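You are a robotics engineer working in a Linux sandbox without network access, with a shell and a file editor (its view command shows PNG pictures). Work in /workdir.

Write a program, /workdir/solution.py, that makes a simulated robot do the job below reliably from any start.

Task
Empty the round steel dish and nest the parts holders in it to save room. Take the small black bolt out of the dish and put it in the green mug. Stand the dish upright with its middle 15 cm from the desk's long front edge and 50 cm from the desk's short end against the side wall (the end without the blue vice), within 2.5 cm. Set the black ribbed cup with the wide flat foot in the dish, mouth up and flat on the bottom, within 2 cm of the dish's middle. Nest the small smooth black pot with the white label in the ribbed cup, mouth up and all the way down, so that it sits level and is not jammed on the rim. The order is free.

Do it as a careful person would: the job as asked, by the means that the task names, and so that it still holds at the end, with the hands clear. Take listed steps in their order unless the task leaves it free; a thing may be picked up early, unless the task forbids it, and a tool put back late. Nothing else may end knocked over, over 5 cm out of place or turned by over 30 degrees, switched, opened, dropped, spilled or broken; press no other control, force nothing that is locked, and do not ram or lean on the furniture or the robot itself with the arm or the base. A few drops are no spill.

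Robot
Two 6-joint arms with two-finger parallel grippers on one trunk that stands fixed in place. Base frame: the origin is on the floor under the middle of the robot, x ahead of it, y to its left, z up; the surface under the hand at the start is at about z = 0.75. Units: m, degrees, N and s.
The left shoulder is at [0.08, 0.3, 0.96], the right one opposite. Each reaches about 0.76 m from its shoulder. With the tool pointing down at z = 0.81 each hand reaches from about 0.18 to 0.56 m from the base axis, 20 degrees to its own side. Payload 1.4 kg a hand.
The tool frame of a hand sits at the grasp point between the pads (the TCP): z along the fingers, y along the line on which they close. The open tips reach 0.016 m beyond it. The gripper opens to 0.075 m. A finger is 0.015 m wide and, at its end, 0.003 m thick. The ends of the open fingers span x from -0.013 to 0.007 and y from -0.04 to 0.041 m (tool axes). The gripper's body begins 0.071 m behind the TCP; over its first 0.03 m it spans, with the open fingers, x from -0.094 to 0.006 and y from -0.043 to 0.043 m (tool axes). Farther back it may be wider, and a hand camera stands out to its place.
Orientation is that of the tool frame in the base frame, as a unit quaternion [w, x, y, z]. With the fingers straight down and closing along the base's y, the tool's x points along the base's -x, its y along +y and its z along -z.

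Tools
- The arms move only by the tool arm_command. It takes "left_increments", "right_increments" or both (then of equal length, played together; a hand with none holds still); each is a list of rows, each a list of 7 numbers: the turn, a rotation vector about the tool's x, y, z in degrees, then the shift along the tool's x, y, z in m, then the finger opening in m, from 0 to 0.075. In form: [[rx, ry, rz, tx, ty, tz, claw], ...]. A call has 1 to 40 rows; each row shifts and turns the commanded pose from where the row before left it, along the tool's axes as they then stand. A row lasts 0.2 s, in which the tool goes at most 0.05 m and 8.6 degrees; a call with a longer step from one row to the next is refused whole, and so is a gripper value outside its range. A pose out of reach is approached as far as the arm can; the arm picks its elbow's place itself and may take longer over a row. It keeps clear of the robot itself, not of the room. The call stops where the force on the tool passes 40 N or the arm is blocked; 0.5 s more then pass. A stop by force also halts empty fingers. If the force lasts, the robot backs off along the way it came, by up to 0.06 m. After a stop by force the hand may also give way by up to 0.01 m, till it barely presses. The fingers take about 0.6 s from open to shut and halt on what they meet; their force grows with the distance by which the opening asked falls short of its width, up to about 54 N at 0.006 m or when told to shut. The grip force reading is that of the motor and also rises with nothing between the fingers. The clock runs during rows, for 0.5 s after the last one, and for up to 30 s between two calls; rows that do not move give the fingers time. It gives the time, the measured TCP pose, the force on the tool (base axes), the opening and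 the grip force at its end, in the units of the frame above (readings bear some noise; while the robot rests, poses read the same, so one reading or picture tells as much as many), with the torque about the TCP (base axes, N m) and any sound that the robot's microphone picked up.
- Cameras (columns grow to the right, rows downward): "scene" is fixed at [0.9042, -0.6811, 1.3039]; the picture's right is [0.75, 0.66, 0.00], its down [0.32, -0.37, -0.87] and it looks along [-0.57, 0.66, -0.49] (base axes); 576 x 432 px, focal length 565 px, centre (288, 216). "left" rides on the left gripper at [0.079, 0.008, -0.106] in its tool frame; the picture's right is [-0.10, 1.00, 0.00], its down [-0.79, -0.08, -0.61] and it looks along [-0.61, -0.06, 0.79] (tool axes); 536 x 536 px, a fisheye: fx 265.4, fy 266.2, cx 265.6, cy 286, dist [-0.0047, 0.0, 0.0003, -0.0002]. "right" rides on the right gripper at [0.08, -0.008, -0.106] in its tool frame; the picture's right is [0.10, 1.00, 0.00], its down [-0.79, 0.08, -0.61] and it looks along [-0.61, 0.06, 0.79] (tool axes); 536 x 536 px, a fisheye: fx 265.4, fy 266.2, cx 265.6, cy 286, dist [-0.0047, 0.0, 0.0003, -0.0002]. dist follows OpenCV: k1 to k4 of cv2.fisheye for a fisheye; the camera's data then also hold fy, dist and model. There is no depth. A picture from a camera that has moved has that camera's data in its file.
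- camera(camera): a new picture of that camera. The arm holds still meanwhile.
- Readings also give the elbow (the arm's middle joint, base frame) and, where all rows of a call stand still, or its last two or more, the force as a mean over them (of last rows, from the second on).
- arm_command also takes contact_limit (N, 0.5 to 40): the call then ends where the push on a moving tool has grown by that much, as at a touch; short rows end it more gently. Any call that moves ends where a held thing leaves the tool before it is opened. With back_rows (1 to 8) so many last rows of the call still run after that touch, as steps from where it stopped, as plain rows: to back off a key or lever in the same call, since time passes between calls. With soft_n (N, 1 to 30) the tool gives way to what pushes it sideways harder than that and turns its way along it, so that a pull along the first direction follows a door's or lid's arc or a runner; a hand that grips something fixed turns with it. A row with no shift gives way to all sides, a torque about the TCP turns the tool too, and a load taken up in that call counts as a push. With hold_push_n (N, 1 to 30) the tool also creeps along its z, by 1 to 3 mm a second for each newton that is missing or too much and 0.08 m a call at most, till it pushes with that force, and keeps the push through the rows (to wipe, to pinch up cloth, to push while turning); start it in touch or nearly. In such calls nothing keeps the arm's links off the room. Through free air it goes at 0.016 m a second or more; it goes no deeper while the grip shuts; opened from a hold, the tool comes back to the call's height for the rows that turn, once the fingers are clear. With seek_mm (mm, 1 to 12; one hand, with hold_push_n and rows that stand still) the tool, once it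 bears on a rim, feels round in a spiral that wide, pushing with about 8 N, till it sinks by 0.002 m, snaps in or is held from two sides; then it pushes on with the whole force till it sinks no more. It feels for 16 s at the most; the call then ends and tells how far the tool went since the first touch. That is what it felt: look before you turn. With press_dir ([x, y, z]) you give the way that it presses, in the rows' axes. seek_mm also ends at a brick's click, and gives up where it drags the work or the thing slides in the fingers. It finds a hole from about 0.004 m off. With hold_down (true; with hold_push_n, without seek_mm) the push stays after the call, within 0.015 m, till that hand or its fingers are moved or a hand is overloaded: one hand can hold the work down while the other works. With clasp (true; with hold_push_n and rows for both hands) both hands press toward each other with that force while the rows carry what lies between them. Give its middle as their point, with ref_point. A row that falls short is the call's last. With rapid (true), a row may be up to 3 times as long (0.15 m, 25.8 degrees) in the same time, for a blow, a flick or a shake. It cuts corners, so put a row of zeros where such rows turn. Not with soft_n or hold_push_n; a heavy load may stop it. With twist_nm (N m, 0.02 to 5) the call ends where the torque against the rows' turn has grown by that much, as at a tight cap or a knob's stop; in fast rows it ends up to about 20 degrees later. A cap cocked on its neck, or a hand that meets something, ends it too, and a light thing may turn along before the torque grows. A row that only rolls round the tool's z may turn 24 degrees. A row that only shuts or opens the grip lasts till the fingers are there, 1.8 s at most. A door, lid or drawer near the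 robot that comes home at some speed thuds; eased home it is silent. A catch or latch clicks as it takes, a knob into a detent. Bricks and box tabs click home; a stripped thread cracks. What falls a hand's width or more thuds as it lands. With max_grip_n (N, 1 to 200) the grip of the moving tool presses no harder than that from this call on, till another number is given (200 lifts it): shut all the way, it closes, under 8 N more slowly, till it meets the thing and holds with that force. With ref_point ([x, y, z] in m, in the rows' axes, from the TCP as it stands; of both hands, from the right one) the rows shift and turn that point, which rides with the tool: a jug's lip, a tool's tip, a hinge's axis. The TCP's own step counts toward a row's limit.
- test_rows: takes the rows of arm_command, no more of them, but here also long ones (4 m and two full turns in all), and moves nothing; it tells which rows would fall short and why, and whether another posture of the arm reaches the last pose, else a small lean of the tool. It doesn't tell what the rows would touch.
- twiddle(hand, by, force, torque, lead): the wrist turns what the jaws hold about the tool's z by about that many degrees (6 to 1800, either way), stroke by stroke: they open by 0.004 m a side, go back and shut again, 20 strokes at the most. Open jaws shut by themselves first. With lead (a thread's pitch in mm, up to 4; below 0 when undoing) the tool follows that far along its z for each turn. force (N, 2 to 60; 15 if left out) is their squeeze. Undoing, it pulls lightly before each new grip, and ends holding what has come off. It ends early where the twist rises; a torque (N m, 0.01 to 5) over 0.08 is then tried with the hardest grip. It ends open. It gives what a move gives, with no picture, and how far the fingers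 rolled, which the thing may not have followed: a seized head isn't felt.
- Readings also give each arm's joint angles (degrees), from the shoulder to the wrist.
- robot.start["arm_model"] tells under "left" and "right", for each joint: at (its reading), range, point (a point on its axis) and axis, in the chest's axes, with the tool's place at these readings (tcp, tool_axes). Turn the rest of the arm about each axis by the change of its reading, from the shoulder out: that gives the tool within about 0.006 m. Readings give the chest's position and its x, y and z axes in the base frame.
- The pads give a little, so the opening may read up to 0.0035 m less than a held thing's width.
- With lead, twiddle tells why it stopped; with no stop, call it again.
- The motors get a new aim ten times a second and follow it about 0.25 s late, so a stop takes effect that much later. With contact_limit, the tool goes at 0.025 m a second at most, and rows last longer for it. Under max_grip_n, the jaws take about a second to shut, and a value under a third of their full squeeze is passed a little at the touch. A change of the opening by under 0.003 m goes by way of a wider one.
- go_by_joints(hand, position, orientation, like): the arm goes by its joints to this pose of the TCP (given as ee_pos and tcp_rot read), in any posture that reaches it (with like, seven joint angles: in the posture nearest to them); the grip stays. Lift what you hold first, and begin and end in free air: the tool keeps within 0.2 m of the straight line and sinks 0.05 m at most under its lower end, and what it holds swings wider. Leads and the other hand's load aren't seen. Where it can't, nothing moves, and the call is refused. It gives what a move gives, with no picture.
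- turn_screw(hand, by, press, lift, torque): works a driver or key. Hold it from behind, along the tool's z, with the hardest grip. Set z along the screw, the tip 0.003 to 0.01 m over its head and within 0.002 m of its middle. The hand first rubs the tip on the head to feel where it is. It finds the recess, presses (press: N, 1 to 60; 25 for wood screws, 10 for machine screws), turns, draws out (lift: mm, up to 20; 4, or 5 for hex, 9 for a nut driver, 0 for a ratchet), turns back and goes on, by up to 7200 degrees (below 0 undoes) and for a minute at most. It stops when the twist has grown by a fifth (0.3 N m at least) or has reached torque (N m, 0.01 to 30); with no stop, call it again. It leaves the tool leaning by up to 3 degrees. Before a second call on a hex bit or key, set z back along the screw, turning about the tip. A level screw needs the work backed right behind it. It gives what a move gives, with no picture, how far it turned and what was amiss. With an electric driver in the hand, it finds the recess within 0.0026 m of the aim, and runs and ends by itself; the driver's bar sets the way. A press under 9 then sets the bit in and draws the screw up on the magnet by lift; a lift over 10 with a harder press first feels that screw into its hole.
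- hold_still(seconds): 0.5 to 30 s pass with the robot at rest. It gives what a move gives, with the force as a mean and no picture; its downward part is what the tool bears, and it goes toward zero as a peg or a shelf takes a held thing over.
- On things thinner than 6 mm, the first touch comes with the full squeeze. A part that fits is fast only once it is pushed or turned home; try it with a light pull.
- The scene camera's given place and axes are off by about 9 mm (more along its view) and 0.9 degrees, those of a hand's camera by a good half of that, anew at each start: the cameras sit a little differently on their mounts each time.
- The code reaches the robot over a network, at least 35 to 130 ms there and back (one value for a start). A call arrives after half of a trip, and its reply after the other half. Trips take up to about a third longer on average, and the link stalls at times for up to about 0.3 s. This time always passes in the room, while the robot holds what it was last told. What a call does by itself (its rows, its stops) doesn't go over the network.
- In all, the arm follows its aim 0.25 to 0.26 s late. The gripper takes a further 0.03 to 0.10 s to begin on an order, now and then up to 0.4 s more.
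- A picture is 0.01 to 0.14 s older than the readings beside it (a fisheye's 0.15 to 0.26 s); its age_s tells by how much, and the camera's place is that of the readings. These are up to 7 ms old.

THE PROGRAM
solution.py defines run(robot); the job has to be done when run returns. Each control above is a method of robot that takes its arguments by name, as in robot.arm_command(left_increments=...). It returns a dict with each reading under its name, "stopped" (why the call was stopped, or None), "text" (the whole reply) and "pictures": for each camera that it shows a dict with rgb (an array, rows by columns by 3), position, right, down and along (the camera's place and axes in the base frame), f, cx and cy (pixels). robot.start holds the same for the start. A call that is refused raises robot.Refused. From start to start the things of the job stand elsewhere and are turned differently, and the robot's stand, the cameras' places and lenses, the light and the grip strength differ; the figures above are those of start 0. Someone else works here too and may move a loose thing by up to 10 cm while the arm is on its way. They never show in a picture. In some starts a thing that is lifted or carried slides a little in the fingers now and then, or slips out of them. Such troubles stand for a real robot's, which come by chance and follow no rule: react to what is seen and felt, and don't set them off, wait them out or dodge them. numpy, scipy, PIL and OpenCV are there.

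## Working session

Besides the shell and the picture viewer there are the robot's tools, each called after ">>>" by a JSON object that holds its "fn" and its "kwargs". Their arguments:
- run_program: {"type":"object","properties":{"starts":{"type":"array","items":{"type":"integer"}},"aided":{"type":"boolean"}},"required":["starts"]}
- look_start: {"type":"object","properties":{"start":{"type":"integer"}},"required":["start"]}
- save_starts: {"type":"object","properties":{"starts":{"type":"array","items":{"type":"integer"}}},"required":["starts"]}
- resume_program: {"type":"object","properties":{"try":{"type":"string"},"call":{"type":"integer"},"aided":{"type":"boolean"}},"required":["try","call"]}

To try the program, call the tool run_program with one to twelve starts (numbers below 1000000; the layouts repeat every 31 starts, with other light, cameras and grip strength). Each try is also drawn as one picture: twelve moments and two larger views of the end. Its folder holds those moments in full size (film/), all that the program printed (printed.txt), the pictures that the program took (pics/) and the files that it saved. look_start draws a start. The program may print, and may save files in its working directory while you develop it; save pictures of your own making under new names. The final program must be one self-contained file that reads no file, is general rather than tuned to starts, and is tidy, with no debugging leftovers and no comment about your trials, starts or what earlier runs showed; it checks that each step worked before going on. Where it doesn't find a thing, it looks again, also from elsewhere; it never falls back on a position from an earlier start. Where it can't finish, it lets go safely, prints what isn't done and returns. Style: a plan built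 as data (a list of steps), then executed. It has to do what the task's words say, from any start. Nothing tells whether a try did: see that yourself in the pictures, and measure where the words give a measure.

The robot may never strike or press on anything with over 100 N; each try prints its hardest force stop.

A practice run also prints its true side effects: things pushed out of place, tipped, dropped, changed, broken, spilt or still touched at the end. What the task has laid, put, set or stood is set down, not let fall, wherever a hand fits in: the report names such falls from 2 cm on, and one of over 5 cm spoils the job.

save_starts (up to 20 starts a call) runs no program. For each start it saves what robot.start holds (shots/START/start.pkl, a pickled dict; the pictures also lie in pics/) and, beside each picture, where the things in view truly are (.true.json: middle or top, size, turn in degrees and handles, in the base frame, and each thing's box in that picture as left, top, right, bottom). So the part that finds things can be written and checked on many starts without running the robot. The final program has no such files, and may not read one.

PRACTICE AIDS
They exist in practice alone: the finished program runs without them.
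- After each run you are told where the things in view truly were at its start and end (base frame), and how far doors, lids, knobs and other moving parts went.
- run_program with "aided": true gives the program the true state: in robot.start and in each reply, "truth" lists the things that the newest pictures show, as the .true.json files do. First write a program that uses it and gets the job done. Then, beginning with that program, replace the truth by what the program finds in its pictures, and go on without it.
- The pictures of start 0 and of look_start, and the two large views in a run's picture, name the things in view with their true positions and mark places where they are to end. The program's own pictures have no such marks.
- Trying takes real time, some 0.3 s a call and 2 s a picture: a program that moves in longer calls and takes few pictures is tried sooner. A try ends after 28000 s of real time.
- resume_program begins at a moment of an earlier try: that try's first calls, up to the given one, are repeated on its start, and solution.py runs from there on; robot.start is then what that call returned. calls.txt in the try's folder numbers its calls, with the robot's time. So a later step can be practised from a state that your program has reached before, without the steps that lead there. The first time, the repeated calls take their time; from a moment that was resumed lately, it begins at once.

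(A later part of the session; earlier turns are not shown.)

```bash
cd /workdir && ls dev && wc -l dev/p*.py dev/sol.py && cat dev/build.sh && cat /tmp/ed.py
```

```text
base.py
build.sh
calls.py
ev.py
exp.py
good_022.py
h.py
jt.py
jt2.py
log_tail.py
m1.png
m2.png
manh.py
mont.py
p1_head.py
p2_arm.py
p3_vision.py
p4_survey.py
p5_bench.py
p6_job.py
pics.py
pnp.py
pnp0.py
seat_views.pkl
shape.py
shape2.py
shape3.py
show.py
sol.py
summ.py
summ2.py
t1.py
t10.py
t11.py
t12.py
t13.py
t14.py
t15.py
t16.py
t17.py
t18.py
t19.py
t2.py
t20.py
t21.py
t22.py
t23.py
t24.py
t25.py
t26.py
t27.py
t28.py
t29.py
t3.py
t30.py
t31.py
t32.py
t33.py
t34.py
t35.py
t36.py
t4.py
t5.py
t6.py
t7.py
t8.py
t9.py
tips.py
tr.py
vis.py
x_head.py
   105 dev/p1_head.py
   173 dev/p2_arm.py
   282 dev/p3_vision.py
   123 dev/p4_survey.py
   329 dev/p5_bench.py
   429 dev/p6_job.py
     3 dev/pics.py
    35 dev/pnp.py
     9 dev/pnp0.py
  1441 dev/sol.py
  2929 total
#!/bin/bash
cd /workdir/dev; cat p[1-9]_*.py > sol.py; cat sol.py log_tail.py > ../solution.py
def sub(f,a,b,n=1):
    s=open(f).read(); assert s.count(a)==n,(f,a,s.count(a)); open(f,'w').write(s.replace(a,b))
def between(f,a,b,new):
    s=open(f).read(); i=s.index(a); j=s.index(b,i); open(f,'w').write(s[:i]+new+s[j:])
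H,A,V,S,B,J=('/workdir/dev/'+n for n in('p1_head.py','p2_arm.py','p3_vision.py','p4_survey.py','p5_bench.py','p6_job.py'))
```

```bash
cd /workdir && cat dev/p6*.py
```

```text
# Fingertip places and yaws from which the hands see the desk, and at which they wait out of each other's way.
LOOKOUTS = {"left": [(0.29, 0.14, 1.00, -35), (0.27, 0.25, 1.01, 10), (0.26, 0.22, 1.01, -10)],
            "right": [(0.29, -0.15, 1.00, 35), (0.27, -0.44, 1.00, -50), (0.31, -0.33, 1.00, -10), (0.26, -0.27, 1.01, 10)]}
RESTS = {"left": (0.28, 0.33, 0.99, -20), "right": (0.28, -0.35, 0.99, 20)}
# How the lookouts are shifted from one round of looking to the next.
LOOKOUT_SHIFTS = [(0, 0, 0, 0), (0.035, -0.04, -0.02, 15), (0.02, -0.03, -0.035, -15)]
# The heights and the slants from which the camera looks into the mug, and at things in the open.
VIEWS = {"mug": ((0.235, 0.21), (0, 6, 12)), "open": ((0.2, 0.17), (20, 30, 40))}


class Job:
    def __init__(self, robot):
        self.arms = [Arm(robot, "left"), Arm(robot, "right")]
        self.bench = Bench()
        self.busy = None  # the arm that is out over the desk
        self.rounds, self.survey_shots = 0, []
        self.bolt_hint = None  # where the bolt is likely to be while it is out of sight
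        self.unsure = set()  # the things that have slipped out or gone unseen, and have not been set down well since
        self.askew = False  # whether the pot has been seen tilted since it was last let go
        self.inspected = False

    # Moving and looking

    def travel(self, arm, tip, stance):
        if self.busy not in (arm, None):
            self.park(self.busy)
        self.busy, self.inspected = arm, False
        path = self.bench.route(arm, tip, stance)
        if path[0][0][2] > arm.tip[2] + 0.005:
            arm.creep(*path[0], step=0.02)
        arm.go(path[1:])
        arm.settle(tip, stance)

    def visit(self, arm, station):
        *tip, yaw = station
        self.travel(arm, np.array(tip), (yaw, 0, 0))

    def park(self, arm):
        """Brings a hand to its rest, or to its last lookout if the wall may be too near for that."""
        bench, rest = self.bench, RESTS[arm.side]
        self.visit(arm, rest if self.surveyed() and bench.end - bench.along @ rest[:3] > 0.2 else LOOKOUTS[arm.side][-1])
        if arm.opening < OPEN and not arm.load:
            arm.grip(OPEN)
        self.busy = None

    def draw_back(self):
        for arm in sorted(self.arms, key=lambda arm: arm is not self.busy):
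            self.park(arm)

    def look_round(self):
        """Pictures from all lookouts."""
        shift, shots = LOOKOUT_SHIFTS[self.rounds % len(LOOKOUT_SHIFTS)], []
        self.rounds += 1
        for arm in self.arms:
            for lookout in np.add(LOOKOUTS[arm.side], shift):
                self.visit(arm, lookout)
                shots.append(arm.snap())
        return shots

    def look(self, arm, *wanted):
        """Takes a picture and notes where the wanted things are, and any other that has been moved. Returns what it saw."""
        bench, view = self.bench, View(arm.snap())
        held = [name for hand in self.arms if hand.load for name in (hand.load.name, *hand.load.contents)]
        if arm.load:
            self.gauge(arm, view)
            tip, axes = arm.pose()
            view.hide(tip + arm.load_points() @ axes.T)
        seen = set()
        for name, foot in bench.sightings(view, [name for name in ROUND if name not in held]).items():
            if np.linalg.norm(foot - view.place) < 0.48:
                bench.note(name, foot, 0 if name in wanted else 0.01 + 0.08 * apart(foot, view.place))
                seen.add(name)
        if "pot" in wanted and (foot := view.fit_askew("pot", bench.things["pot"])) is not None:
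            bench.note("pot", foot)
            seen.add("pot")
            self.askew = True
        if "bolt" in wanted and bench.find_bolt(view, bench.things.get("bolt", self.bolt_hint)):
            seen.add("bolt")
        return seen

    def sight(self, arm, *names):
        """Sees these things from close by, if need be from higher up.

        Failing that, the waiting hand looks whether one has been moved.
        """
        before, missing = dict(self.bench.things), set(names) - self.look(arm, *names)
        if missing:
            arm.creep(arm.tip + UP * 0.035, arm.stance, step=0.02)
            missing -= self.look(arm, *missing)
        if "bolt" in missing:
            self.lose_bolt(self.bench.things["bolt"])
            raise Setback("the bolt was not seen from close by")
        for name in missing:
            self.look(next(other for other in self.arms if other is not arm))
            if not self.bench.within(before[name], name, 0.02):
                raise Moved(f"the {name} is not where it was")
            raise Setback(f"the {name} was not seen from close by")

    def gauge(self, arm, view):
        """Notes where a held cup or pot sits in the fingers."""
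        if arm.load.name in ("cup", "pot"):
            (tip, axes), foot = arm.pose(), arm.load_foot()
            fits = [fit for name in (NESTS if arm.load.contents else [arm.load.name])
                    for fit in view.find_round(name, foot, 0.015, lambda *_: foot[2])
                    if np.linalg.norm(fit.foot - foot) < 0.02]
            if fits:
                foot = max(fits, key=merit).foot
                arm.load = arm.load._replace(foot=(foot - tip) @ axes)
            if arm.load.name == "pot" and view.fit_askew("pot", foot) is not None:
                self.askew = True

    def approach(self, arm, name, offset, stance, heights):
        """Brings the fingertips down over a point that lies at an offset from a thing, with a look at each height."""
        bench = self.bench
        for height, go, leeway in zip(heights, (self.travel, Arm.creep), (0.025, 0.015)):
            aim = bench.things[name]
            go(arm, aim + offset + UP * height, stance)
            self.sight(arm, name)
            if not bench.within(aim, name, leeway):
                raise Moved(f"the {name} is not where it was")

    # Taking and setting down

    def take(self, arm, name, stance):
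        bench = self.bench
        offset, way = grip_offset(name, stance), way_out(name, stance)
        if arm.opening != SPREAD[name]:
            arm.grip(SPREAD[name])
        self.approach(arm, name, offset + 0.035 * (way - UP), stance, (HOVER, 0.038))
        tip = bench.things[name] + offset
        if name == "bolt":
            if abs(wrap(2 * (stance[0] - bench.bolt_yaw))) > 90:
                raise Moved("the bolt has turned")
            arm.touch_down(tip, stance)
            arm.grip(0.012)
            arm.touch_down(tip, stance)
        elif not arm.creep(tip, stance, way=way) and arm.tip[2] > tip[2] + 0.005:
            raise Setback(f"the fingers landed on something before they were round the {name}")
        arm.grip(0.0)
        tip, axes = arm.pose()
        foot = bench.things[name] + (tip - offset - bench.things[name]) * [1, 1, 0]
        arm.load = Load(name, (foot - tip) @ axes, hull_of(name) @ axes, bench.contents(name), stance)
        if not arm.holds or arm.width > WIDTHS[name][1]:
            self.release(arm)
            raise Setback(f"the fingers did not get hold of the {name}")
        self.lift(arm, 0.018, stance)
        if name in ("cup", "pot"):
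            self.look(arm)

    def lift(self, arm, height, stance):
        """Raises a hand. If it holds the pot in the cup, the cup gets time to slide off before it can fall far."""
        tip = arm.tip
        if arm.load and arm.load.name == "pot" and np.linalg.norm(arm.load_foot() - self.bench.floor("cup")) < 0.018:
            arm.creep(tip + UP * 0.007, stance, step=0.006)
            arm.wait(20)
        if arm.tip[2] < tip[2] + height:
            arm.creep(tip + UP * height, stance)

    def release(self, arm):
        """Opens the fingers and draws them up clear of the thing."""
        name, stance = arm.load.name, arm.stance
        self.bench.note(name, arm.load_foot())
        self.unsure -= {name, *arm.load.contents}
        self.askew &= name != "pot"
        arm.load = None
        arm.grip(SPREAD[name])
        tip, way = arm.tip, way_out(name, stance)
        arm.creep(tip + 0.03 * way, stance, way=way)
        arm.creep(tip + 0.03 * way + UP * 0.03, stance, step=0.02)

    def aim_into(self, arm, holder, stance):
        """Holds the load over a holder and looks. Returns where the fingertips will be once it stands in there."""
        self.approach(arm, holder, UP * FLOORS[holder] - axes_of(stance) @ arm.load.foot, stance, (0.05,))
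        return self.bench.floor(holder) - axes_of(stance) @ arm.load.foot

    def set_down(self, arm, holder, target, stance):
        name = arm.load.name
        if holder == "cup":
            self.nest(arm, stance)
            self.seat(arm, stance)
        else:
            if holder:
                # The more the hand leans, the farther outward it pushes what it sets down.
                tip = self.aim_into(arm, holder, stance) - 0.0002 * stance[1] * heading(bearing(target - arm.base))
            else:
                tip = target - axes_of(stance) @ arm.load.foot
                self.travel(arm, tip + UP * 0.025, stance)
            if not arm.touch_down(tip, stance) or arm.tip[2] > tip[2] + 0.018:
                raise Setback(f"the {name} did not come to stand where it should")
        self.release(arm)
        self.confirm(arm, name, [other for other in HOLDERS[name] if self.bench.within(target, other, 0.03)])

    def nest(self, arm, stance):
        """Lowers the pot into the cup. If it comes to bear on the rim, it is lifted and aimed anew, a little to one side."""
        for nudge in [0 * UP, *0.0015 * heading(stance[0] + np.array([180, 0, 90, -90]))]:
            tip = self.aim_into(arm, "cup", stance) + nudge
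            if self.askew:
                raise Moved("the pot hangs askew in the fingers")
            arm.creep(tip + UP * 0.026, stance, step=0.006, press=0.011)
            for _ in range(2):
                arm.creep(tip - UP * 0.012, stance, step=0.004, press=0.011)
                if arm.tip[2] < tip[2] + 0.01:
                    return
        raise Setback("the pot did not go down into the cup")

    def seat(self, arm, stance):
        """Rocks the pot down to the cup's floor, till it is seen there or felt to be well below where it was bound.

        At some turns the two bind too hard for that; the pot is then lifted, turned a little and lowered again.
        """
        twist, heights = np.copysign(13, wrap(bearing(arm.tip - arm.base) - stance[0])), []
        for _ in range(5):
            if heights:
                foot = arm.load_foot()
                self.lift(arm, 0.007, stance)
                stance, twist = stance + [twist, 0, 0], -twist
                tip = foot - axes_of(stance) @ arm.load.foot
                arm.go([(tip + UP * (arm.tip[2] - tip[2]), stance)], sense=1)
                arm.creep(tip - UP * 0.02, stance, step=0.004, press=0.011)
                if arm.tip[2] > tip[2] + 0.009:
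                    raise Setback("the pot did not go down into the cup again")
            for _ in range(2):
                arm.rock()
                heights.append(arm.tip[2])
                if View(arm.snap()).shows_seated(arm.load_foot()) or heights[-1] < max(heights) - 0.004:
                    return
        print("The pot is in the cup, but could not be seen to reach its floor.")

    def confirm(self, arm, name, holders):
        """Sees a thing stand upright where it was set down, and what holds it; if need be from another place."""
        self.unsure.add(name)
        if (missing := {name, *holders} - self.look(arm, name, *holders)) and not self.askew:
            if view := best_view(self.bench, [arm], self.bench.things[name], *VIEWS["open"]):
                self.travel(*view)
            self.sight(arm, *missing)
        if name == "pot" and self.askew:
            raise Moved("the pot sits askew")
        self.unsure.discard(name)

    def drop_in_mug(self, arm, stance):
        """Reaches into the mug as far as the fingers fit, and lets go of the bolt."""
        bench, offset = self.bench, dip_offset(stance)
        self.approach(arm, "mug", offset, stance, (HOVER, 0.068))
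        tip = bench.things["mug"] + offset
        if arm.creep(tip + UP * 0.016, stance):
            arm.creep(tip, stance, step=0.005, press=0.008)
        if arm.tip[2] > tip[2] + 0.01:
            raise Setback("the fingers did not get down into the mug")
        arm.load = None
        self.unsure.discard("bolt")
        self.lose_bolt(bench.floor("mug"))
        arm.grip(0.011, rows=3)
        arm.grip(0.0)
        arm.creep(tip + UP * 0.03, stance, step=0.007)
        arm.creep(tip + UP * HOVER, stance, step=0.02)
        self.look(arm, "mug")

    def lose_bolt(self, hint):
        self.bench.things.pop("bolt", None)
        self.bolt_hint = hint

    def play(self, name, move):
        holder = self.bench.holder_at(name, move.target)
        if not move.arm.load:
            self.take(move.arm, name, move.pick)
        if name == "dish":
            move = move._replace(target=move.target + self.bench.meet_halfway())
        if holder and not self.bench.within(move.target, holder, 0.025):
            raise Moved(f"the {holder} is not where it was")
        if holder == "mug":
            self.drop_in_mug(move.arm, move.place)
        else:
            self.set_down(move.arm, holder, move.target, move.place)

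    def free_hands(self, but=None):
        """Sets whatever a hand holds down at a free place."""
        for arm in self.arms:
            if arm.load and arm.load.name != but:
                self.play(arm.load.name, move_aside(self.bench, self.arms, arm.load.name))

    # The plan's steps and their checks

    def survey(self):
        self.survey_shots += self.look_round()
        self.bench.read_survey(self.survey_shots)
        self.bolt_hint = self.bench.floor("dish")
        self.draw_back()

    def surveyed(self):
        return self.bolt_hint is not None

    def find_bolt(self):
        """Looks into the dish, into the mug and over the desk; first, and twice, where the bolt is likeliest to be."""
        bench, hint = self.bench, self.bolt_hint
        left_in_mug = bench.holder_at("bolt", hint) == "mug" and "bolt" not in self.unsure
        desk = hint * [1, 1, 0] + UP * DESK + np.vstack([circle(0.05, count=3), circle(0.16, count=4)])
        places = [bench.floor("dish"), bench.floor("mug")]
        places += [place for place in desk if not (left_in_mug or bench.holder_at("bolt", place))]
        places.sort(key=lambda place: apart(place, hint))
        for place in [places[0], *places]:
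            holder = bench.holder_at("bolt", place)
            if view := best_view(bench, self.arms, place, *VIEWS["mug" if holder == "mug" else "open"]):
                self.travel(*view)
                self.bolt_hint = place
                if "bolt" in self.look(view[0], "bolt", holder):
                    return
                bench.mishaps.append(view)
        self.bolt_hint = hint
        if not left_in_mug:
            raise Setback("the bolt was not seen")
        print("The bolt was let go inside the mug, but does not show in it.")
        bench.things["bolt"] = bench.floor("mug")

    def bolt_found(self):
        return "bolt" in self.bench.things

    def clear_spot(self):
        name = self.bench.in_the_way()[0]
        self.free_hands(but=name)
        self.play(name, move_aside(self.bench, self.arms, name))

    def spot_clear(self):
        return not self.bench.in_the_way() or self.placed("dish")

    def target(self, name):
        return self.bench.spot if name == "dish" else self.bench.floor(HOLDERS[name][0])

    def bring(self, name):
        """Carries a thing to where it belongs.

        It goes to a free place first if no one hand reaches both places, or if it has to be stood level again.
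        """
        bench, target = self.bench, self.target(name)
        self.free_hands(but=name)
        move = None if name == "pot" and self.askew else direct_move(bench, self.arms, name, target)
        self.play(name, move or move_aside(bench, self.arms, name, target))

    def placed(self, name):
        held = {arm.load.name for arm in self.arms if arm.load}
        if name in held | self.unsure - {"bolt"} or name == "pot" and self.askew:
            return False
        in_use = name == "dish" and (held or self.bench.contents("dish"))
        return self.bench.within(self.target(name), name, 0.02 if in_use else LEEWAY[name])

    def inspect(self):
        for arm in self.arms:
            self.visit(arm, LOOKOUTS[arm.side][-1])
            self.look(arm)
        self.inspected = True

    def is_inspected(self):
        return self.inspected

    def recover(self):
        """After a setback: draws back, sets down what is still held, and looks where everything is."""
        if not self.surveyed():
            return
        if arm := self.busy:
            self.bench.mishaps.append((arm, arm.tip, arm.stance))
        self.let_go()
        self.bench.locate([View(shot) for shot in self.look_round()])

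    def let_go(self):
        bench, arm = self.bench, self.busy
        if arm is None:
            return
        if arm.load and not arm.holds:
            name, foot, arm.load = arm.load.name, arm.load_foot(), None
            foot[2] = bench.support(name, foot)
            self.unsure.add(name)
            if name == "bolt":
                self.lose_bolt(foot)
            else:
                bench.note(name, foot)
        if arm.tip[2] < DESK + 0.16:
            self.lift(arm, max(0.03, DESK + 0.06 - arm.tip[2]), arm.stance)
        self.free_hands()


LEEWAY = {"bolt": 0.032, "dish": 0.012, "cup": 0.014, "pot": 0.006}  # how far from its target a thing may be seen
TRIES = 8

# A step is taken, with its arguments, while its check fails, provided that the steps it needs are done.
Step = namedtuple("Step", "key text action check arguments needs")
PLAN = [
    Step("survey", "survey the desk", Job.survey, Job.surveyed, (), ()),
    Step("find", "see where the bolt is", Job.find_bolt, Job.bolt_found, (), ("survey",)),
    Step("bolt", "put the bolt in the mug", Job.bring, Job.placed, ("bolt",), ("find",)),
    Step("clear", "clear the dish's spot", Job.clear_spot, Job.spot_clear, (), ("bolt",)),
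    Step("dish", "stand the dish on its spot", Job.bring, Job.placed, ("dish",), ("clear",)),
    Step("cup", "set the ribbed cup in the dish", Job.bring, Job.placed, ("cup",), ("dish",)),
    Step("pot", "nest the pot in the cup", Job.bring, Job.placed, ("pot",), ("cup",)),
    Step("inspect", "draw back and look over the result", Job.inspect, Job.is_inspected, (), ("survey",)),
]


def steps_done(job):
    done = set()
    for step in PLAN:
        if done.issuperset(step.needs) and step.check(job, *step.arguments):
            done.add(step.key)
    return done


def attempt(job, what, action, *arguments):
    """Runs an action; returns the trouble that it met, if any."""
    try:
        action(job, *arguments)
    except Exception as trouble:
        print(f"Setback while trying to {what}: {trouble}")
        return trouble
    return None


def run(robot):
    job, tries = Job(robot), Counter()
    while True:
        done = steps_done(job)
        due = [step for step in PLAN if step.key not in done and done.issuperset(step.needs) and tries[step] < TRIES]
        if not due:
            break
        step = due[0]
        tries[step] += 1
        trouble = attempt(job, step.text, step.action, *step.arguments)
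        if trouble and not isinstance(trouble, Moved):
            attempt(job, "recover", Job.recover)
    attempt(job, "let go", Job.let_go)
    attempt(job, "draw back", Job.draw_back)
    print("\n".join(f"Not done: {step.text}" for step in PLAN if step.key not in done) or "All done.")
```

```bash
cd /workdir && cat dev/p1*.py dev/p2*.py
```

```text
"""Put the bolt in the mug, stand the dish on its spot, and nest the ribbed cup and the pot in it.

The hands first survey the desk and calibrate themselves on their own fingertips and on the room's
straight lines. Every grasp and every set-down is then aimed from close by with the hand's camera.

Lengths are in m. A "stance" is a tool orientation (yaw, lean, cant) in degrees: the tool points down,
its camera looks along the yaw, the fingers lean outward by lean, and their closing line tilts by cant.
"""
from collections import Counter, namedtuple
from copy import copy
from itertools import product

import cv2
import numpy as np
from scipy.ndimage import gaussian_filter1d, maximum_filter1d
from scipy.optimize import least_squares
from scipy.signal import fftconvolve, find_peaks
from scipy.spatial.transform import Rotation

DESK = 0.75
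FROM_FRONT, FROM_END = 0.15, 0.50
FLOORS = {"mug": 0.007, "dish": 0.013, "cup": 0.003}  # how high a thing's inner floor lies above its foot
DISH_SLANT = 22
UP = np.array([0.0, 0.0, 1.0])

OPEN = 0.075
# The fingers' opening before they take a thing, and its range once they have a good hold of it.
SPREAD = {"bolt": 0.026, "dish": 0.034, "cup": OPEN, "pot": OPEN}
WIDTHS = {"bolt": (0.001, 0.012), "dish": (0.001, 0.012), "cup": (0.050, 0.062), "pot": (0.044, 0.062)}
BACKLASH = 0.016  # how far the command runs ahead before a hand turns back
SPRING = 540  # the push of a hand, in N for each m that its command runs ahead
TIP = np.array([0.006, 0.0, 0.016])  # the fingers' leading corner, in tool axes
# A finger's cross-sections: tool z, tool x of its far edge, thickness at the near and at the far edge.
FINGER = [(0.016, -0.007, 0.003, 0.003), (-0.012, -0.031, 0.012, 0.006), (-0.040, -0.060, 0.028, 0.012),
          (-0.055, -0.094, 0.036, 0.02), (-0.070, -0.094, 0.036, 0.036)]
SHELF = np.array([[-0.09, -0.425, 0.80], [0.155, 0.425, 0.86]])  # the part of the trunk that bears the arms


class Setback(Exception):
    """A step did not work out this time."""


class Moved(Setback):
    """A thing is not as the hand expected, but has been seen as it is now."""


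def turn(vector):
    return Rotation.from_rotvec(vector).as_matrix()


def unit(v):
    return v / np.linalg.norm(v, axis=-1, keepdims=True)


def heading(degrees):
    a = np.radians(degrees)
    return np.stack([np.cos(a), np.sin(a), 0 * a], -1)


def bearing(v):
    return np.degrees(np.arctan2(v[..., 1], v[..., 0]))


def wrap(degrees):
    return (degrees + 180) % 360 - 180


def apart(a, b):
    return np.linalg.norm((a - b)[..., :2], axis=-1)


def axes_of(stance):
    yaw, lean, cant = np.reshape(stance, (-1, 3)).T
    return Rotation.from_euler("ZXY", np.c_[yaw, cant, 180 - lean], degrees=True).as_matrix().reshape(*np.shape(stance), 3)


def stance_of(axes):
    yaw, cant, pitch = Rotation.from_matrix(axes).as_euler("ZXY", degrees=True)
    return np.array([yaw, wrap(180 - pitch), cant])


def picture_axes(picture):
    return Rotation.from_matrix(np.stack([picture["right"], picture["down"], picture["along"]], 1)).as_matrix()


def box_corners(xs, ys, zs):
    return np.array([[x, y, z] for x in xs for y in ys for z in zs], float)


def finger_sections(opening, side):
    return [np.array([[x, side * (opening / 2 + t), z] for x, t in ((0.007, 0), (0.007, near), (far, thin), (far, 0))])
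            for z, far, near, thin in FINGER]


def hand_points(opening):
    """Points all over the hand, its camera and its wrist, from the fingertips' leading corner, in tool axes."""
    parts = [box_corners(np.linspace(-0.094, 0.007, 5), np.linspace(-0.07, 0.07, 6), (-0.06, -0.1)),
             box_corners((-0.12, -0.06, 0.0), (-0.04, 0, 0.04), (-0.13, -0.2)),
             box_corners((0.03, 0.06, 0.085, 0.102), (-0.027, 0, 0.027), (-0.088, -0.125))]
    for side in (-1, 1):
        sections = finger_sections(opening, side)
        parts += [np.linspace(a, b, 3, endpoint=False).reshape(-1, 3) for a, b in zip(sections, sections[1:])]
    return np.vstack(parts) - TIP


class Arm:
    """One arm. Its poses are those of the fingertips' leading corner, with the wrist's errors taken out."""

    def __init__(self, robot, side):
        self.robot, self.side, self.reading = robot, side, robot.start
        self.opening = OPEN
        self.load = None
        self.sense = 0  # whether it last crept up (1) or down (-1)
        self.wrist_error = np.zeros(3)
        tcp, axes = self.read_pose()
        picture = robot.start["pictures"][side]
        self.camera_place = (picture["position"] - tcp) @ axes
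        self.camera_axes = axes.T @ picture_axes(picture)

        model = robot.start["arm_model"][side]
        point, roll_axis = np.array(model["point"]), np.array(model["axis"][6])
        wrist = point[6] + roll_axis * ((point[5] - point[6]) @ roll_axis)
        self.wrist = np.array(model["tool_axes"]) @ (wrist - model["tcp"])
        self.base = np.array([*point[0, :2], point[1, 2]]) + robot.start["chest position"]
        limbs = np.diff([point[1], point[3], point[4], wrist], axis=0)
        self.links = [apart(point[1], point[0]), *np.linalg.norm(limbs, axis=1)]

    def read_pose(self):
        w, x, y, z = self.reading[self.side + "_tcp_rot"]
        return np.array(self.reading[self.side + "_ee_pos"]), Rotation.from_quat([x, y, z, w]).as_matrix()

    def wrist_axes(self, tcp, axes):
        """The three wrist joints' axes, as rows."""
        pitch = heading(bearing(tcp + axes @ self.wrist - self.base) + 90)
        return np.array([pitch, unit(np.cross(pitch, axes[:, 2])), axes[:, 2]])

    def true_axes(self, tcp, axes, direction=1):
        return turn(direction * self.wrist_error @ self.wrist_axes(tcp, axes)) @ axes

    def pose(self):
        tcp, axes = self.read_pose()
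        axes = self.true_axes(tcp, axes)
        return tcp + axes @ TIP, axes

    @property
    def tip(self):
        return self.pose()[0]

    @property
    def stance(self):
        return stance_of(self.pose()[1])

    @property
    def width(self):
        return self.reading[self.side + "_width"]

    @property
    def holds(self):
        """Whether the fingers are still shut on what they took."""
        return self.load is not None and self.width > WIDTHS[self.load.name][0]

    def load_foot(self):
        tip, axes = self.pose()
        return tip + axes @ self.load.foot

    def load_points(self):
        """Points all over the load, as hand_points gives them."""
        return self.load.foot + self.load.body

    def strain(self, tips, axes):
        """How near these poses take the joints to their ends: 0 is easy, 1 is the most that will do."""
        offset, upper, fore, hand = self.links
        wrist = tips + axes @ (self.wrist - TIP) - self.base
        ahead = heading(bearing(wrist))
        across = np.cross(UP, ahead)
        x, z = axes[..., 0], axes[..., 2]
        down = unit(z - across * (z * across).sum(-1, keepdims=True))
        joint = wrist - hand * down - offset * ahead
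        span = np.linalg.norm(joint, axis=-1)
        bend = np.arccos(np.clip((span ** 2 - upper ** 2 - fore ** 2) / (2 * upper * fore), -1, 1))
        shoulder = np.arctan2((joint * ahead).sum(-1), joint[..., 2]) - np.arcsin(fore * np.sin(bend) / span)
        pitch = wrap(np.degrees(np.arctan2((down * ahead).sum(-1), down[..., 2]) - shoulder - bend)) - 14
        level = np.cross(across, down)
        roll = np.degrees(np.arctan2((np.cross(level, x) * z).sum(-1), (level * x).sum(-1)))
        terms = [(span - (upper + fore - 0.045)) / 0.04, (np.degrees(bend) - 135) / 20, (abs(pitch) - 76) / 10,
                 (abs(roll) - 90) / 22, (abs(bearing(wrist)) - 110) / 25]
        return np.maximum(np.max(terms, 0), 0)

    def command(self, rows, **options):
        """Plays rows of a turn and a shift, till they end or the robot stops."""
        rows = [[float(value) for value in (*row, self.opening)] for row in rows]
        for i in range(0, len(rows), 40):
            self.reading = self.robot.arm_command(**{self.side + "_increments": rows[i:i + 40]}, **options)
            if self.reading["stopped"]:
                break

    def check(self):
        if self.reading["stopped"]:
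            raise Setback(f"the {self.side} arm was stopped: {self.reading['stopped']}")
        if self.load and not self.holds:
            raise Setback(f"the {self.load.name} has slipped out of the fingers")

    def go(self, path, step=0.04, sense=0):
        """Goes through (tip, stance) waypoints."""
        tcp, axes = self.read_pose()
        rows = []
        for tip, stance in path:
            goal_axes = axes_of(stance)
            goal = tip - goal_axes @ TIP
            spin = Rotation.from_matrix(axes.T @ self.true_axes(goal, goal_axes, -1)).as_rotvec()
            count = int(max(np.linalg.norm(goal - tcp) / step, np.degrees(np.linalg.norm(spin)) / 8)) + 1
            for _ in range(count):
                rows.append([*np.degrees(spin) / count, *(goal - tcp) @ axes / count])
                axes = axes @ turn(spin / count)
            tcp = goal
        self.sense = sense
        self.command(rows)
        self.check()

    def rock(self, degrees=6, times=5):
        """Rocks the load on its foot, toward each finger in turn."""
        swing = heading(self.stance[0]) @ self.pose()[1] * degrees / 2
        rows = [[*sign * swing, 0, 0, 0] for sign in (1, 1, -1, -1, -1, -1, 1, 1) * times]
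        self.command(rows, ref_point=(self.load.foot + TIP).tolist())
        self.check()

    def wait(self, seconds):
        self.reading = self.robot.hold_still(seconds=seconds)

    def settle(self, tip, stance, within=0.005):
        """Goes straight to a pose and takes up what the soft joints leave short."""
        for _ in range(3):
            if np.linalg.norm(self.tip - tip) > within:
                self.go([(tip, stance)], 0.02)

    def creep(self, tip, stance, step=0.01, way=UP, press=0.016):
        """Goes up or down a line to a pose in short steps, each of which steers back onto the line.

        False if the hand comes to bear on something first. That shows in its command running ahead of it
        by more than `press`, or in the force that goes with that; the hand then eases off till it barely presses.
        """
        sign = np.sign(tip[2] - self.tip[2])
        lag, slack = np.zeros(6), 0 if sign == self.sense else BACKLASH
        while (left := sign * (tip[2] - self.tip[2])) > 0.001:
            asked = min(step, left + 0.001)
            goal = tip - sign * (left - asked) * way
            self.go([(goal, stance)], sense=sign)
            lag += np.r_[goal - self.tip, wrap(stance - self.stance)]
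            if sign * (goal[2] - self.tip[2]) < 0.3 * asked:
                lag, slack = np.zeros(6), 0
            lead, push = sign * lag[2] - slack, -sign * self.reading[self.side + "_wrist_force"][2] / SPRING
            if max(lead, push) > press:
                if "out of reach" not in self.reading["text"]:
                    back = [*0.6 * lag[:2], sign * max(lead - 0.003, push - 0.005)]
                    self.go([(self.tip - back, self.stance - lag[3:])], sense=sign)
                return False
        return True

    def touch_down(self, tip, stance, beyond=0.015):
        """Goes down until it bears on something, which is expected at this pose; False if it has met nothing."""
        near = tip + UP * min(0.014, self.tip[2] - tip[2])
        return not (self.creep(near, stance) and self.creep(tip - UP * beyond, stance, 0.005, press=0.011))

    def grip(self, opening, rows=2):
        self.opening = opening
        self.command(np.zeros((rows, 6)))

    def snap(self):
        """A picture with the readings that belong to it."""
        picture = self.robot.camera(camera=self.side)["pictures"][self.side]
        return Shot(self, picture, *self.read_pose(), self.width)


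Shot = namedtuple("Shot", "arm picture tcp axes opening")
# A held thing: its foot from the fingertips and points on it from its foot (both in tool axes), and what lies in it.
Load = namedtuple("Load", "name foot body contents stance")
```

```bash
cd /workdir && cat dev/p5*.py
```

```text
# What each thing may lie in, the innermost first.
HOLDERS = {"mug": (), "dish": (), "cup": ("dish",), "pot": ("cup", "dish"), "bolt": ("mug", "dish"),
           **dict.fromkeys(NESTS, ("dish",))}


class Bench:
    """What is known of the desk and of the things on it. A thing's place is the middle of its foot."""

    def __init__(self):
        self.things = {}
        self.handle_votes = np.zeros(36)
        self.bolt_yaw = 0.0
        self.mishaps = []  # the arms, fingertip places and stances with which something went wrong
        self.inward, self.along = np.eye(3)[:2]
        self.front = self.end = np.inf
        self.surveyed_dish = None

    @property
    def spot(self):
        """Where the dish is to stand."""
        return (self.front + FROM_FRONT) * self.inward + (self.end - FROM_END) * self.along + UP * DESK

    def read_survey(self, shots):
        """Calibrates the hands on these pictures, then finds the things and the desk's edges in them."""
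        turns = {}
        for arm in dict.fromkeys(shot.arm for shot in shots):
            own = [shot for shot in shots if shot.arm is arm]
            calibrate_mount(arm, own)
            turns[arm] = calibrate_wrist(arm, own)

        def views_for(room_turn):
            for arm, seen in turns.items():
                arm.wrist_error[2] = np.radians(wrap(4 * (seen - room_turn)) / 4)
            return [View(shot) for shot in shots]

        def place_of(name):
            return consensus([(foot, trust(views[i], foot)) for i, foot in sightings[name]], f"the {name}")

        self.things = {}
        room_turn = bearing(heading(4 * np.array(list(turns.values()))).sum(0)) / 4
        views = views_for(room_turn)
        sightings = {name: [] for name in ROUND}
        for i, view in enumerate(views):
            for name, foot in self.sightings(view, ROUND, anywhere=True).items():
                sightings[name].append((i, foot))
        sightings = {name: [(i, foot) for i, foot in found if apart(foot, place_of(name)) < 0.05] if found else []
                     for name, found in sightings.items()}
        room_turn += common_turn([[(views[i], foot) for i, foot in found] for found in sightings.values() if found])
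        rough, views = views, views_for(room_turn)
        sightings = {name: [(i, views[i].place + views[i].axes @ rough[i].axes.T @ (foot - rough[i].place))
                            for i, foot in found] for name, found in sightings.items()}
        self.things = {name: place_of(name) for name in ROUND}
        self.handle_votes = sum(views[i].handle_votes(foot) for i, foot in sightings["mug"])

        # All things lie ahead of the robot, and seen from the front the side wall is at the desk's left end.
        feet = np.array(list(self.things.values()))
        self.inward = max(heading(room_turn + 90 * np.arange(4)), key=lambda way: (feet @ way).min())
        self.along = np.cross(UP, self.inward)
        front = front_edge(views, self.inward, self.along, feet)
        self.front, self.end = front, wall_end(views, self.inward, self.along, feet, front)
        self.surveyed_dish = self.things["dish"]

    def meet_halfway(self):
        """The hand that takes the dish finds it a little off from where the survey put it.

        About half of that is the arm's own error, so the desk's edges are shifted by as much. Returns the shift.
        """
        shift = np.zeros(3)
        if self.surveyed_dish is not None and self.within(self.surveyed_dish, "dish", 0.022):
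            shift = (self.things["dish"] - self.surveyed_dish) * [0.5, 0.5, 0]
        self.front, self.end, self.surveyed_dish = self.front + shift @ self.inward, self.end + shift @ self.along, None
        return shift

    def sightings(self, view, names, anywhere=False):
        """The places of those of these things that a picture shows, as a rule near where they were."""
        black = [name for name in names if name in ("cup", "pot")]
        black += NESTS if len(black) == 2 else []
        fits, taken, feet = [], [], {}
        for name in names:
            around, reach = (view.place + UP * (DESK - view.place[2]), 0.48) if anywhere else (self.things[name], 0.13)
            fits += view.find_round(name, around, reach, self.support, black if name in black else ())
        for fit in sorted(fits, key=merit, reverse=True):
            parts = {"cup": fit.foot, "pot": fit.foot + UP * SEATS[fit.name]} if fit.name in NESTS else {fit.name: fit.foot}
            # It takes a clearer sight to believe a thing in a new place.
            known = all(self.within(fit.foot, name, 0.03) for name in parts)
            slope, share = (0.35, 0.45) if known else (0.5, 0.65 if fit.name in black else 0.55)
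            above = view.place[2] - fit.foot[2] - SHAPES[fit.name].height
            if above < slope * apart(view.place, fit.foot) or fit.seen < share:
                continue
            if not parts.keys() & feet and not (fit.name in black and any(view.overlap(fit, other) for other in taken)):
                feet.update(parts)
                taken += [fit] if fit.name in black else []
        return feet

    def find_bolt(self, view, near):
        """Notes where the bolt is if a picture shows it in what holds this point, or else on the desk round it."""
        holder = self.holder_at("bolt", near)
        for name in ROUND:
            if name != holder:
                view.hide_round(name, self.things[name])
        around, reach, least = (self.floor(holder), SHAPES[holder].radius - 0.013, 17) if holder else (near, 0.1, 36)
        contrast, middle, yaw = view.find_bolt(around + UP * 0.0035, reach)
        if self.within(middle, "bolt", 0.008):
            least *= 0.6
        if contrast > least and middle @ self.inward > self.front:
            self.things["bolt"], self.bolt_yaw = middle - UP * 0.0035, yaw
            return True
        return False

    def locate(self, views):
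        """Notes anew where the things are that these overviews show."""
        seen = [(view, self.sightings(view, ROUND, anywhere=True)) for view in views]
        for name in ROUND:
            found = [(feet[name], trust(view, feet[name])) for view, feet in seen if name in feet]
            if found:
                self.note(name, consensus(found, name), 0.025)

    def note(self, name, foot, beyond=0.0):
        """Takes a thing's new place if it is that far from the old one. What lay in the thing has gone with it."""
        shift = foot - self.things[name]
        if apart(shift, 0) >= beyond:
            if apart(shift, 0) > 0.02:
                for other in self.contents(name):
                    self.things[other] = self.things[other] + shift
            self.things[name] = foot

    def within(self, point, name, radius):
        return name in self.things and apart(point, self.things[name]) < radius

    def holder_at(self, name, point):
        """The innermost thing that this one would lie in at that point, or None."""
        return next((other for other in HOLDERS[name] if self.within(point, other, SHAPES[other].radius - 0.008)), None)

    def holder_of(self, name):
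        return self.holder_at(name, self.things[name]) if name in self.things else None

    def contents(self, name):
        return [other for other, foot in self.things.items()
                if name in HOLDERS[other] and self.within(foot, name, SHAPES[name].radius - 0.008)]

    def floor(self, name):
        return self.things[name] + UP * FLOORS[name]

    def support(self, name, point):
        """The height of what a thing would stand on at this point."""
        holder = self.holder_at(name, point)
        return self.floor(holder)[2] if holder else DESK

    def gap(self, points, but=()):
        """How far points are from the robot's shelf and from the things on the desk."""
        gaps = [np.maximum(SHELF[0] - points, points - SHELF[1]).max(-1)]
        for name in set(self.things) & set(ROUND) - set(but):
            foot, shape = self.things[name], SHAPES[name]
            radius, height = apart(points, foot), points[..., 2] - foot[2]
            aside = radius - shape.radius
            if name == "dish":
                aside = np.maximum(aside, 0.052 + 0.45 * height - radius)
            gaps.append(np.maximum(aside, height - shape.height))
            if name == "mug":
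                handle = foot + 0.058 * heading(10 * gaussian_filter1d(self.handle_votes, 0.8, mode="wrap").argmax())
                gaps.append(np.maximum(apart(points, handle) - 0.022, height - 0.087))
        return np.min(gaps, 0)

    def clutter_gap(self, points):
        """How far points are from the back of the desk, where other low things lie about."""
        return np.maximum(self.front + 0.27 - points @ self.inward, points[..., 2] - DESK - 0.04)

    def free_places(self, name):
        """The places on the desk's front strip where a thing can stand well clear of the others and of the dish's spot."""
        radius = radius_of(name)
        depths, stretch = np.arange(radius + 0.02, 0.26 - radius, 0.03) - FROM_FRONT, np.arange(-0.45, 0.36, 0.03)
        places = (self.spot + depths[:, None, None] * self.inward + stretch[:, None] * self.along).reshape(-1, 3)
        free = self.gap(places + UP * 0.02, [name, *self.contents(name)]) > radius + 0.03
        if name != "dish":
            for dish in (self.spot, self.things["dish"]):
                free &= apart(places, dish) > radius + SHAPES["dish"].radius + 0.03
        return places[free]

    def in_the_way(self):
        """The things that stand where the dish is to go."""
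        return [name for name in ("cup", "pot") if self.within(self.spot, name, 0.107) and not self.holder_of(name)]

    def pose_cost(self, arm, tips, stances, opening, but, rise):
        """How awkward these poses are, from which the hand must also rise; infinite where they will not do."""
        axes = axes_of(stances.reshape(-1, 3))
        tips = np.broadcast_to(tips, stances.shape).reshape(-1, 3)
        strain = np.maximum(arm.strain(tips, axes), arm.strain(tips + UP * rise, axes))
        cost, easy = np.full(len(tips), np.inf), strain < 1
        points = tips[easy, None] + hand_points(opening) @ axes[easy].transpose(0, 2, 1)
        gap = np.minimum(self.gap(points, but), self.end - 0.015 - points @ self.along).min(1, initial=1)
        clutter = self.clutter_gap(points).min(1, initial=1)
        crowding = np.where(gap > 0.004, 4 * np.clip(1 - gap / 0.025, 0, 1) ** 2, np.inf)
        cost[easy] = 3 * strain[easy] ** 2 + crowding + (clutter < 0)
        for other, tip, stance in self.mishaps:
            likeness = np.exp(-((wrap(stances.reshape(-1, 3) - stance) / (25, 12, 25)) ** 2).sum(1))
            cost += (other.side == arm.side) * (apart(tips, tip) < 0.06) * likeness
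        return cost.reshape(stances.shape[:-1])

    def route(self, arm, tip, stance):
        """Waypoints round the arm's base to a pose, as low as the things on the way allow."""
        ends = np.array([arm.tip, tip]) - arm.base
        stances = np.array([arm.stance, stance])
        stances[:, 0] = bearing(ends) + wrap(stances[:, 0] - bearing(ends))
        count = int(max(apart(*ends) / 0.02, np.ptp(stances, axis=0).max() / 7)) + 2
        radii, angles, heights = np.linspace(*np.c_[apart(ends, 0), bearing(ends), ends[:, 2]], count).T
        tips = arm.base + radii[:, None] * heading(angles) + heights[:, None] * UP
        stances = np.linspace(*stances, count)
        body, but = hand_points(arm.opening), []
        if arm.load:
            body, but = np.vstack([body, arm.load_points()]), [arm.load.name, *arm.load.contents]
        body = body @ axes_of(stances).transpose(0, 2, 1)
        for _ in range(40):
            points = tips[:, None] + body
            gap = np.min([self.gap(points, but), self.clutter_gap(points) + 0.01, points[..., 2] - DESK], 0)
            tips[gap.min(1) < 0.016, 2] += 0.005
        z = maximum_filter1d(tips[:, 2], 3)
        tips[:, 2] = np.minimum(np.maximum.accumulate(z), np.maximum.accumulate(z[::-1])[::-1])
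        return list(zip(tips, stances))


Move = namedtuple("Move", "cost arm pick place target")
YAWS = np.arange(-180, 180, 10)
TILTS = {"bolt": (np.arange(0, 40, 5), np.arange(-20, 21, 5)), "dish": (np.arange(0, 45, 5), (-DISH_SLANT, DISH_SLANT)),
         "cup": (np.arange(0, 45, 5), (0,)), "pot": (np.arange(0, 45, 5), (0,))}  # the leans and cants to take a thing with
HOVER = 0.085


def stance_grid(yaws, leans, cants):
    """Stances as a table: a row for each yaw, a column for each tilt."""
    return box_corners(yaws, leans, cants).reshape(len(yaws), -1, 3)


def grip_offset(name, stance):
    """Where the fingertips hold a thing, from its foot."""
    yaw, lean, cant = np.moveaxis(np.asarray(stance), -1, 0)
    if name == "dish":
        return UP * 0.019 - 0.0635 * heading(yaw + 90 * np.sign(cant)) - 0.004 * heading(yaw)
    if name == "bolt":
        return -0.003 * heading(yaw)
    return UP * (0.012 if name == "cup" else 0.025) - (0.006 - 0.0001 * lean[..., None]) * heading(yaw)


def way_out(name, stance):
    """The way by which the open fingers leave a thing, for each unit of height: they follow the dish's slanting wall."""
    return UP - (name == "dish") * 0.25 * heading(stance[0] + 90 * np.sign(stance[2]))


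def dip_offset(stance):
    """Where the fingertips are, from the mug's foot, when the shut fingers fill its mouth."""
    return UP * SHAPES["mug"].height - axes_of(stance) @ [-0.018, 0, -0.039] * [1, 1, 0] - UP * 0.052


def grip_cost(bench, arm, name, foot, stances):
    but = [name, *bench.contents(name), *(other for other in ("cup", "pot") if bench.within(foot, other, 0.03))]
    return bench.pose_cost(arm, foot + grip_offset(name, stances), stances, SPREAD[name], but, HOVER)


def pick_cost(bench, arm, name, stances):
    yaw, lean, cant = np.moveaxis(stances, -1, 0)
    cost = grip_cost(bench, arm, name, bench.things[name], stances)
    if name != "bolt":
        return cost + ((lean - 15) / 25) ** 2
    askew = wrap(2 * (yaw - bench.bolt_yaw)) / 2
    return cost + np.where(abs(askew) < 35, (askew / 22) ** 2, np.inf) + (lean / 25) ** 2 + (cant / 14) ** 2


def best_dip(bench, arm):
    """The cost and the stance of a hand's easiest way into the mug."""
    mug, dips = bench.things["mug"], box_corners(YAWS, np.arange(10, 35, 5), np.arange(-10, 11, 5))
    cost = bench.pose_cost(arm, mug + dip_offset(dips), dips, 0.005, ["mug"], HOVER)
    cost += ((dips[:, 1] - 20) / 10) ** 2 + (dips[:, 2] / 5) ** 2 + abs(wrap(dips[:, 0] - bearing(mug - arm.base))) / 150
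    return cost.min(), dips[cost.argmin()]


def direct_move(bench, arms, name, target):
    """The easiest way for one hand to take a thing, unless it holds it, and to bring it to a place; or None."""
    moves = []
    for arm in [arm for arm in arms if arm.load] or arms:
        if arm.load:
            picks, pick = arm.load.stance[None, None], np.zeros((1, 1))
        else:
            picks = stance_grid(YAWS, *TILTS[name])
            pick = pick_cost(bench, arm, name, picks)
        if bench.holder_at(name, target) == "mug":
            cost, dip = best_dip(bench, arm)
            moves.append(Move(pick.min() + cost, arm, picks.reshape(-1, 3)[pick.argmin()], dip, target))
            continue
        places = picks[0] * [0, 1, 1] + YAWS[:, None, None] * [1, 0, 0]
        before = wrap(picks[:, :1, 0] - bearing(bench.things[name] - arm.base))
        after = wrap(YAWS - bearing(target - arm.base))
        rolling = abs(before - after) / 120 + (abs(before) + abs(after)) / 300
        total = pick[:, None] + grip_cost(bench, arm, name, target, places) + rolling[..., None]
        i, j, tilt = np.unravel_index(total.argmin(), total.shape)
        moves.append(Move(total[i, j, tilt], arm, picks[i, tilt], places[j, tilt], target))
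    move = min(moves, key=lambda move: move.cost)
    return move if np.isfinite(move.cost) else None


def move_aside(bench, arms, name, onward=None):
    """A short and easy move of a thing to a free place; if asked, to one from which an empty hand can take it onward."""
    empty = [copy(arm) for arm in arms]
    for arm in empty:
        arm.load = None
    later, moves = copy(bench), []
    ends = [bench.things[name]] + ([] if onward is None else [onward])
    for place in sorted(bench.free_places(name), key=lambda place: sum(apart(place, end) ** 2 for end in ends)):
        later.things = {**bench.things, name: place}
        if (first := direct_move(bench, arms, name, place)) and (onward is None or direct_move(later, empty, name, onward)):
            moves.append(first)
        if len(moves) == 4:
            break
    if not moves:
        raise Setback(f"no hand can move the {name} from where it is")
    return min(moves, key=lambda move: move.cost)


def best_view(bench, arms, point, heights, slants):
    """An arm, a fingertip place and a stance from which the camera sees a point; the first height and slant are best."""
    stances, views = box_corners(YAWS, np.arange(-10, 31, 10), (0,)), []
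    for arm, (i, height), (j, slant) in product(arms, enumerate(heights), enumerate(slants)):
        eyes = point + height * (UP - np.tan(np.radians(slant)) * heading(stances[:, 0]))
        tips = eyes - axes_of(stances) @ (arm.camera_place - TIP)
        cost = bench.pose_cost(arm, tips, stances, arm.opening, [], 0) + ((stances[:, 1] + 25 - slant) / 30) ** 2 + i / 2 + j
        cost += abs(wrap(stances[:, 0] - bearing(point - arm.base))) / 80 + 0.7 * (apart(arm.tip, point) > 0.15)
        views.append((cost.min(), arm, tips[cost.argmin()], stances[cost.argmin()]))
    cost, *view = min(views, key=lambda view: view[0])
    return view if np.isfinite(cost) else None
```

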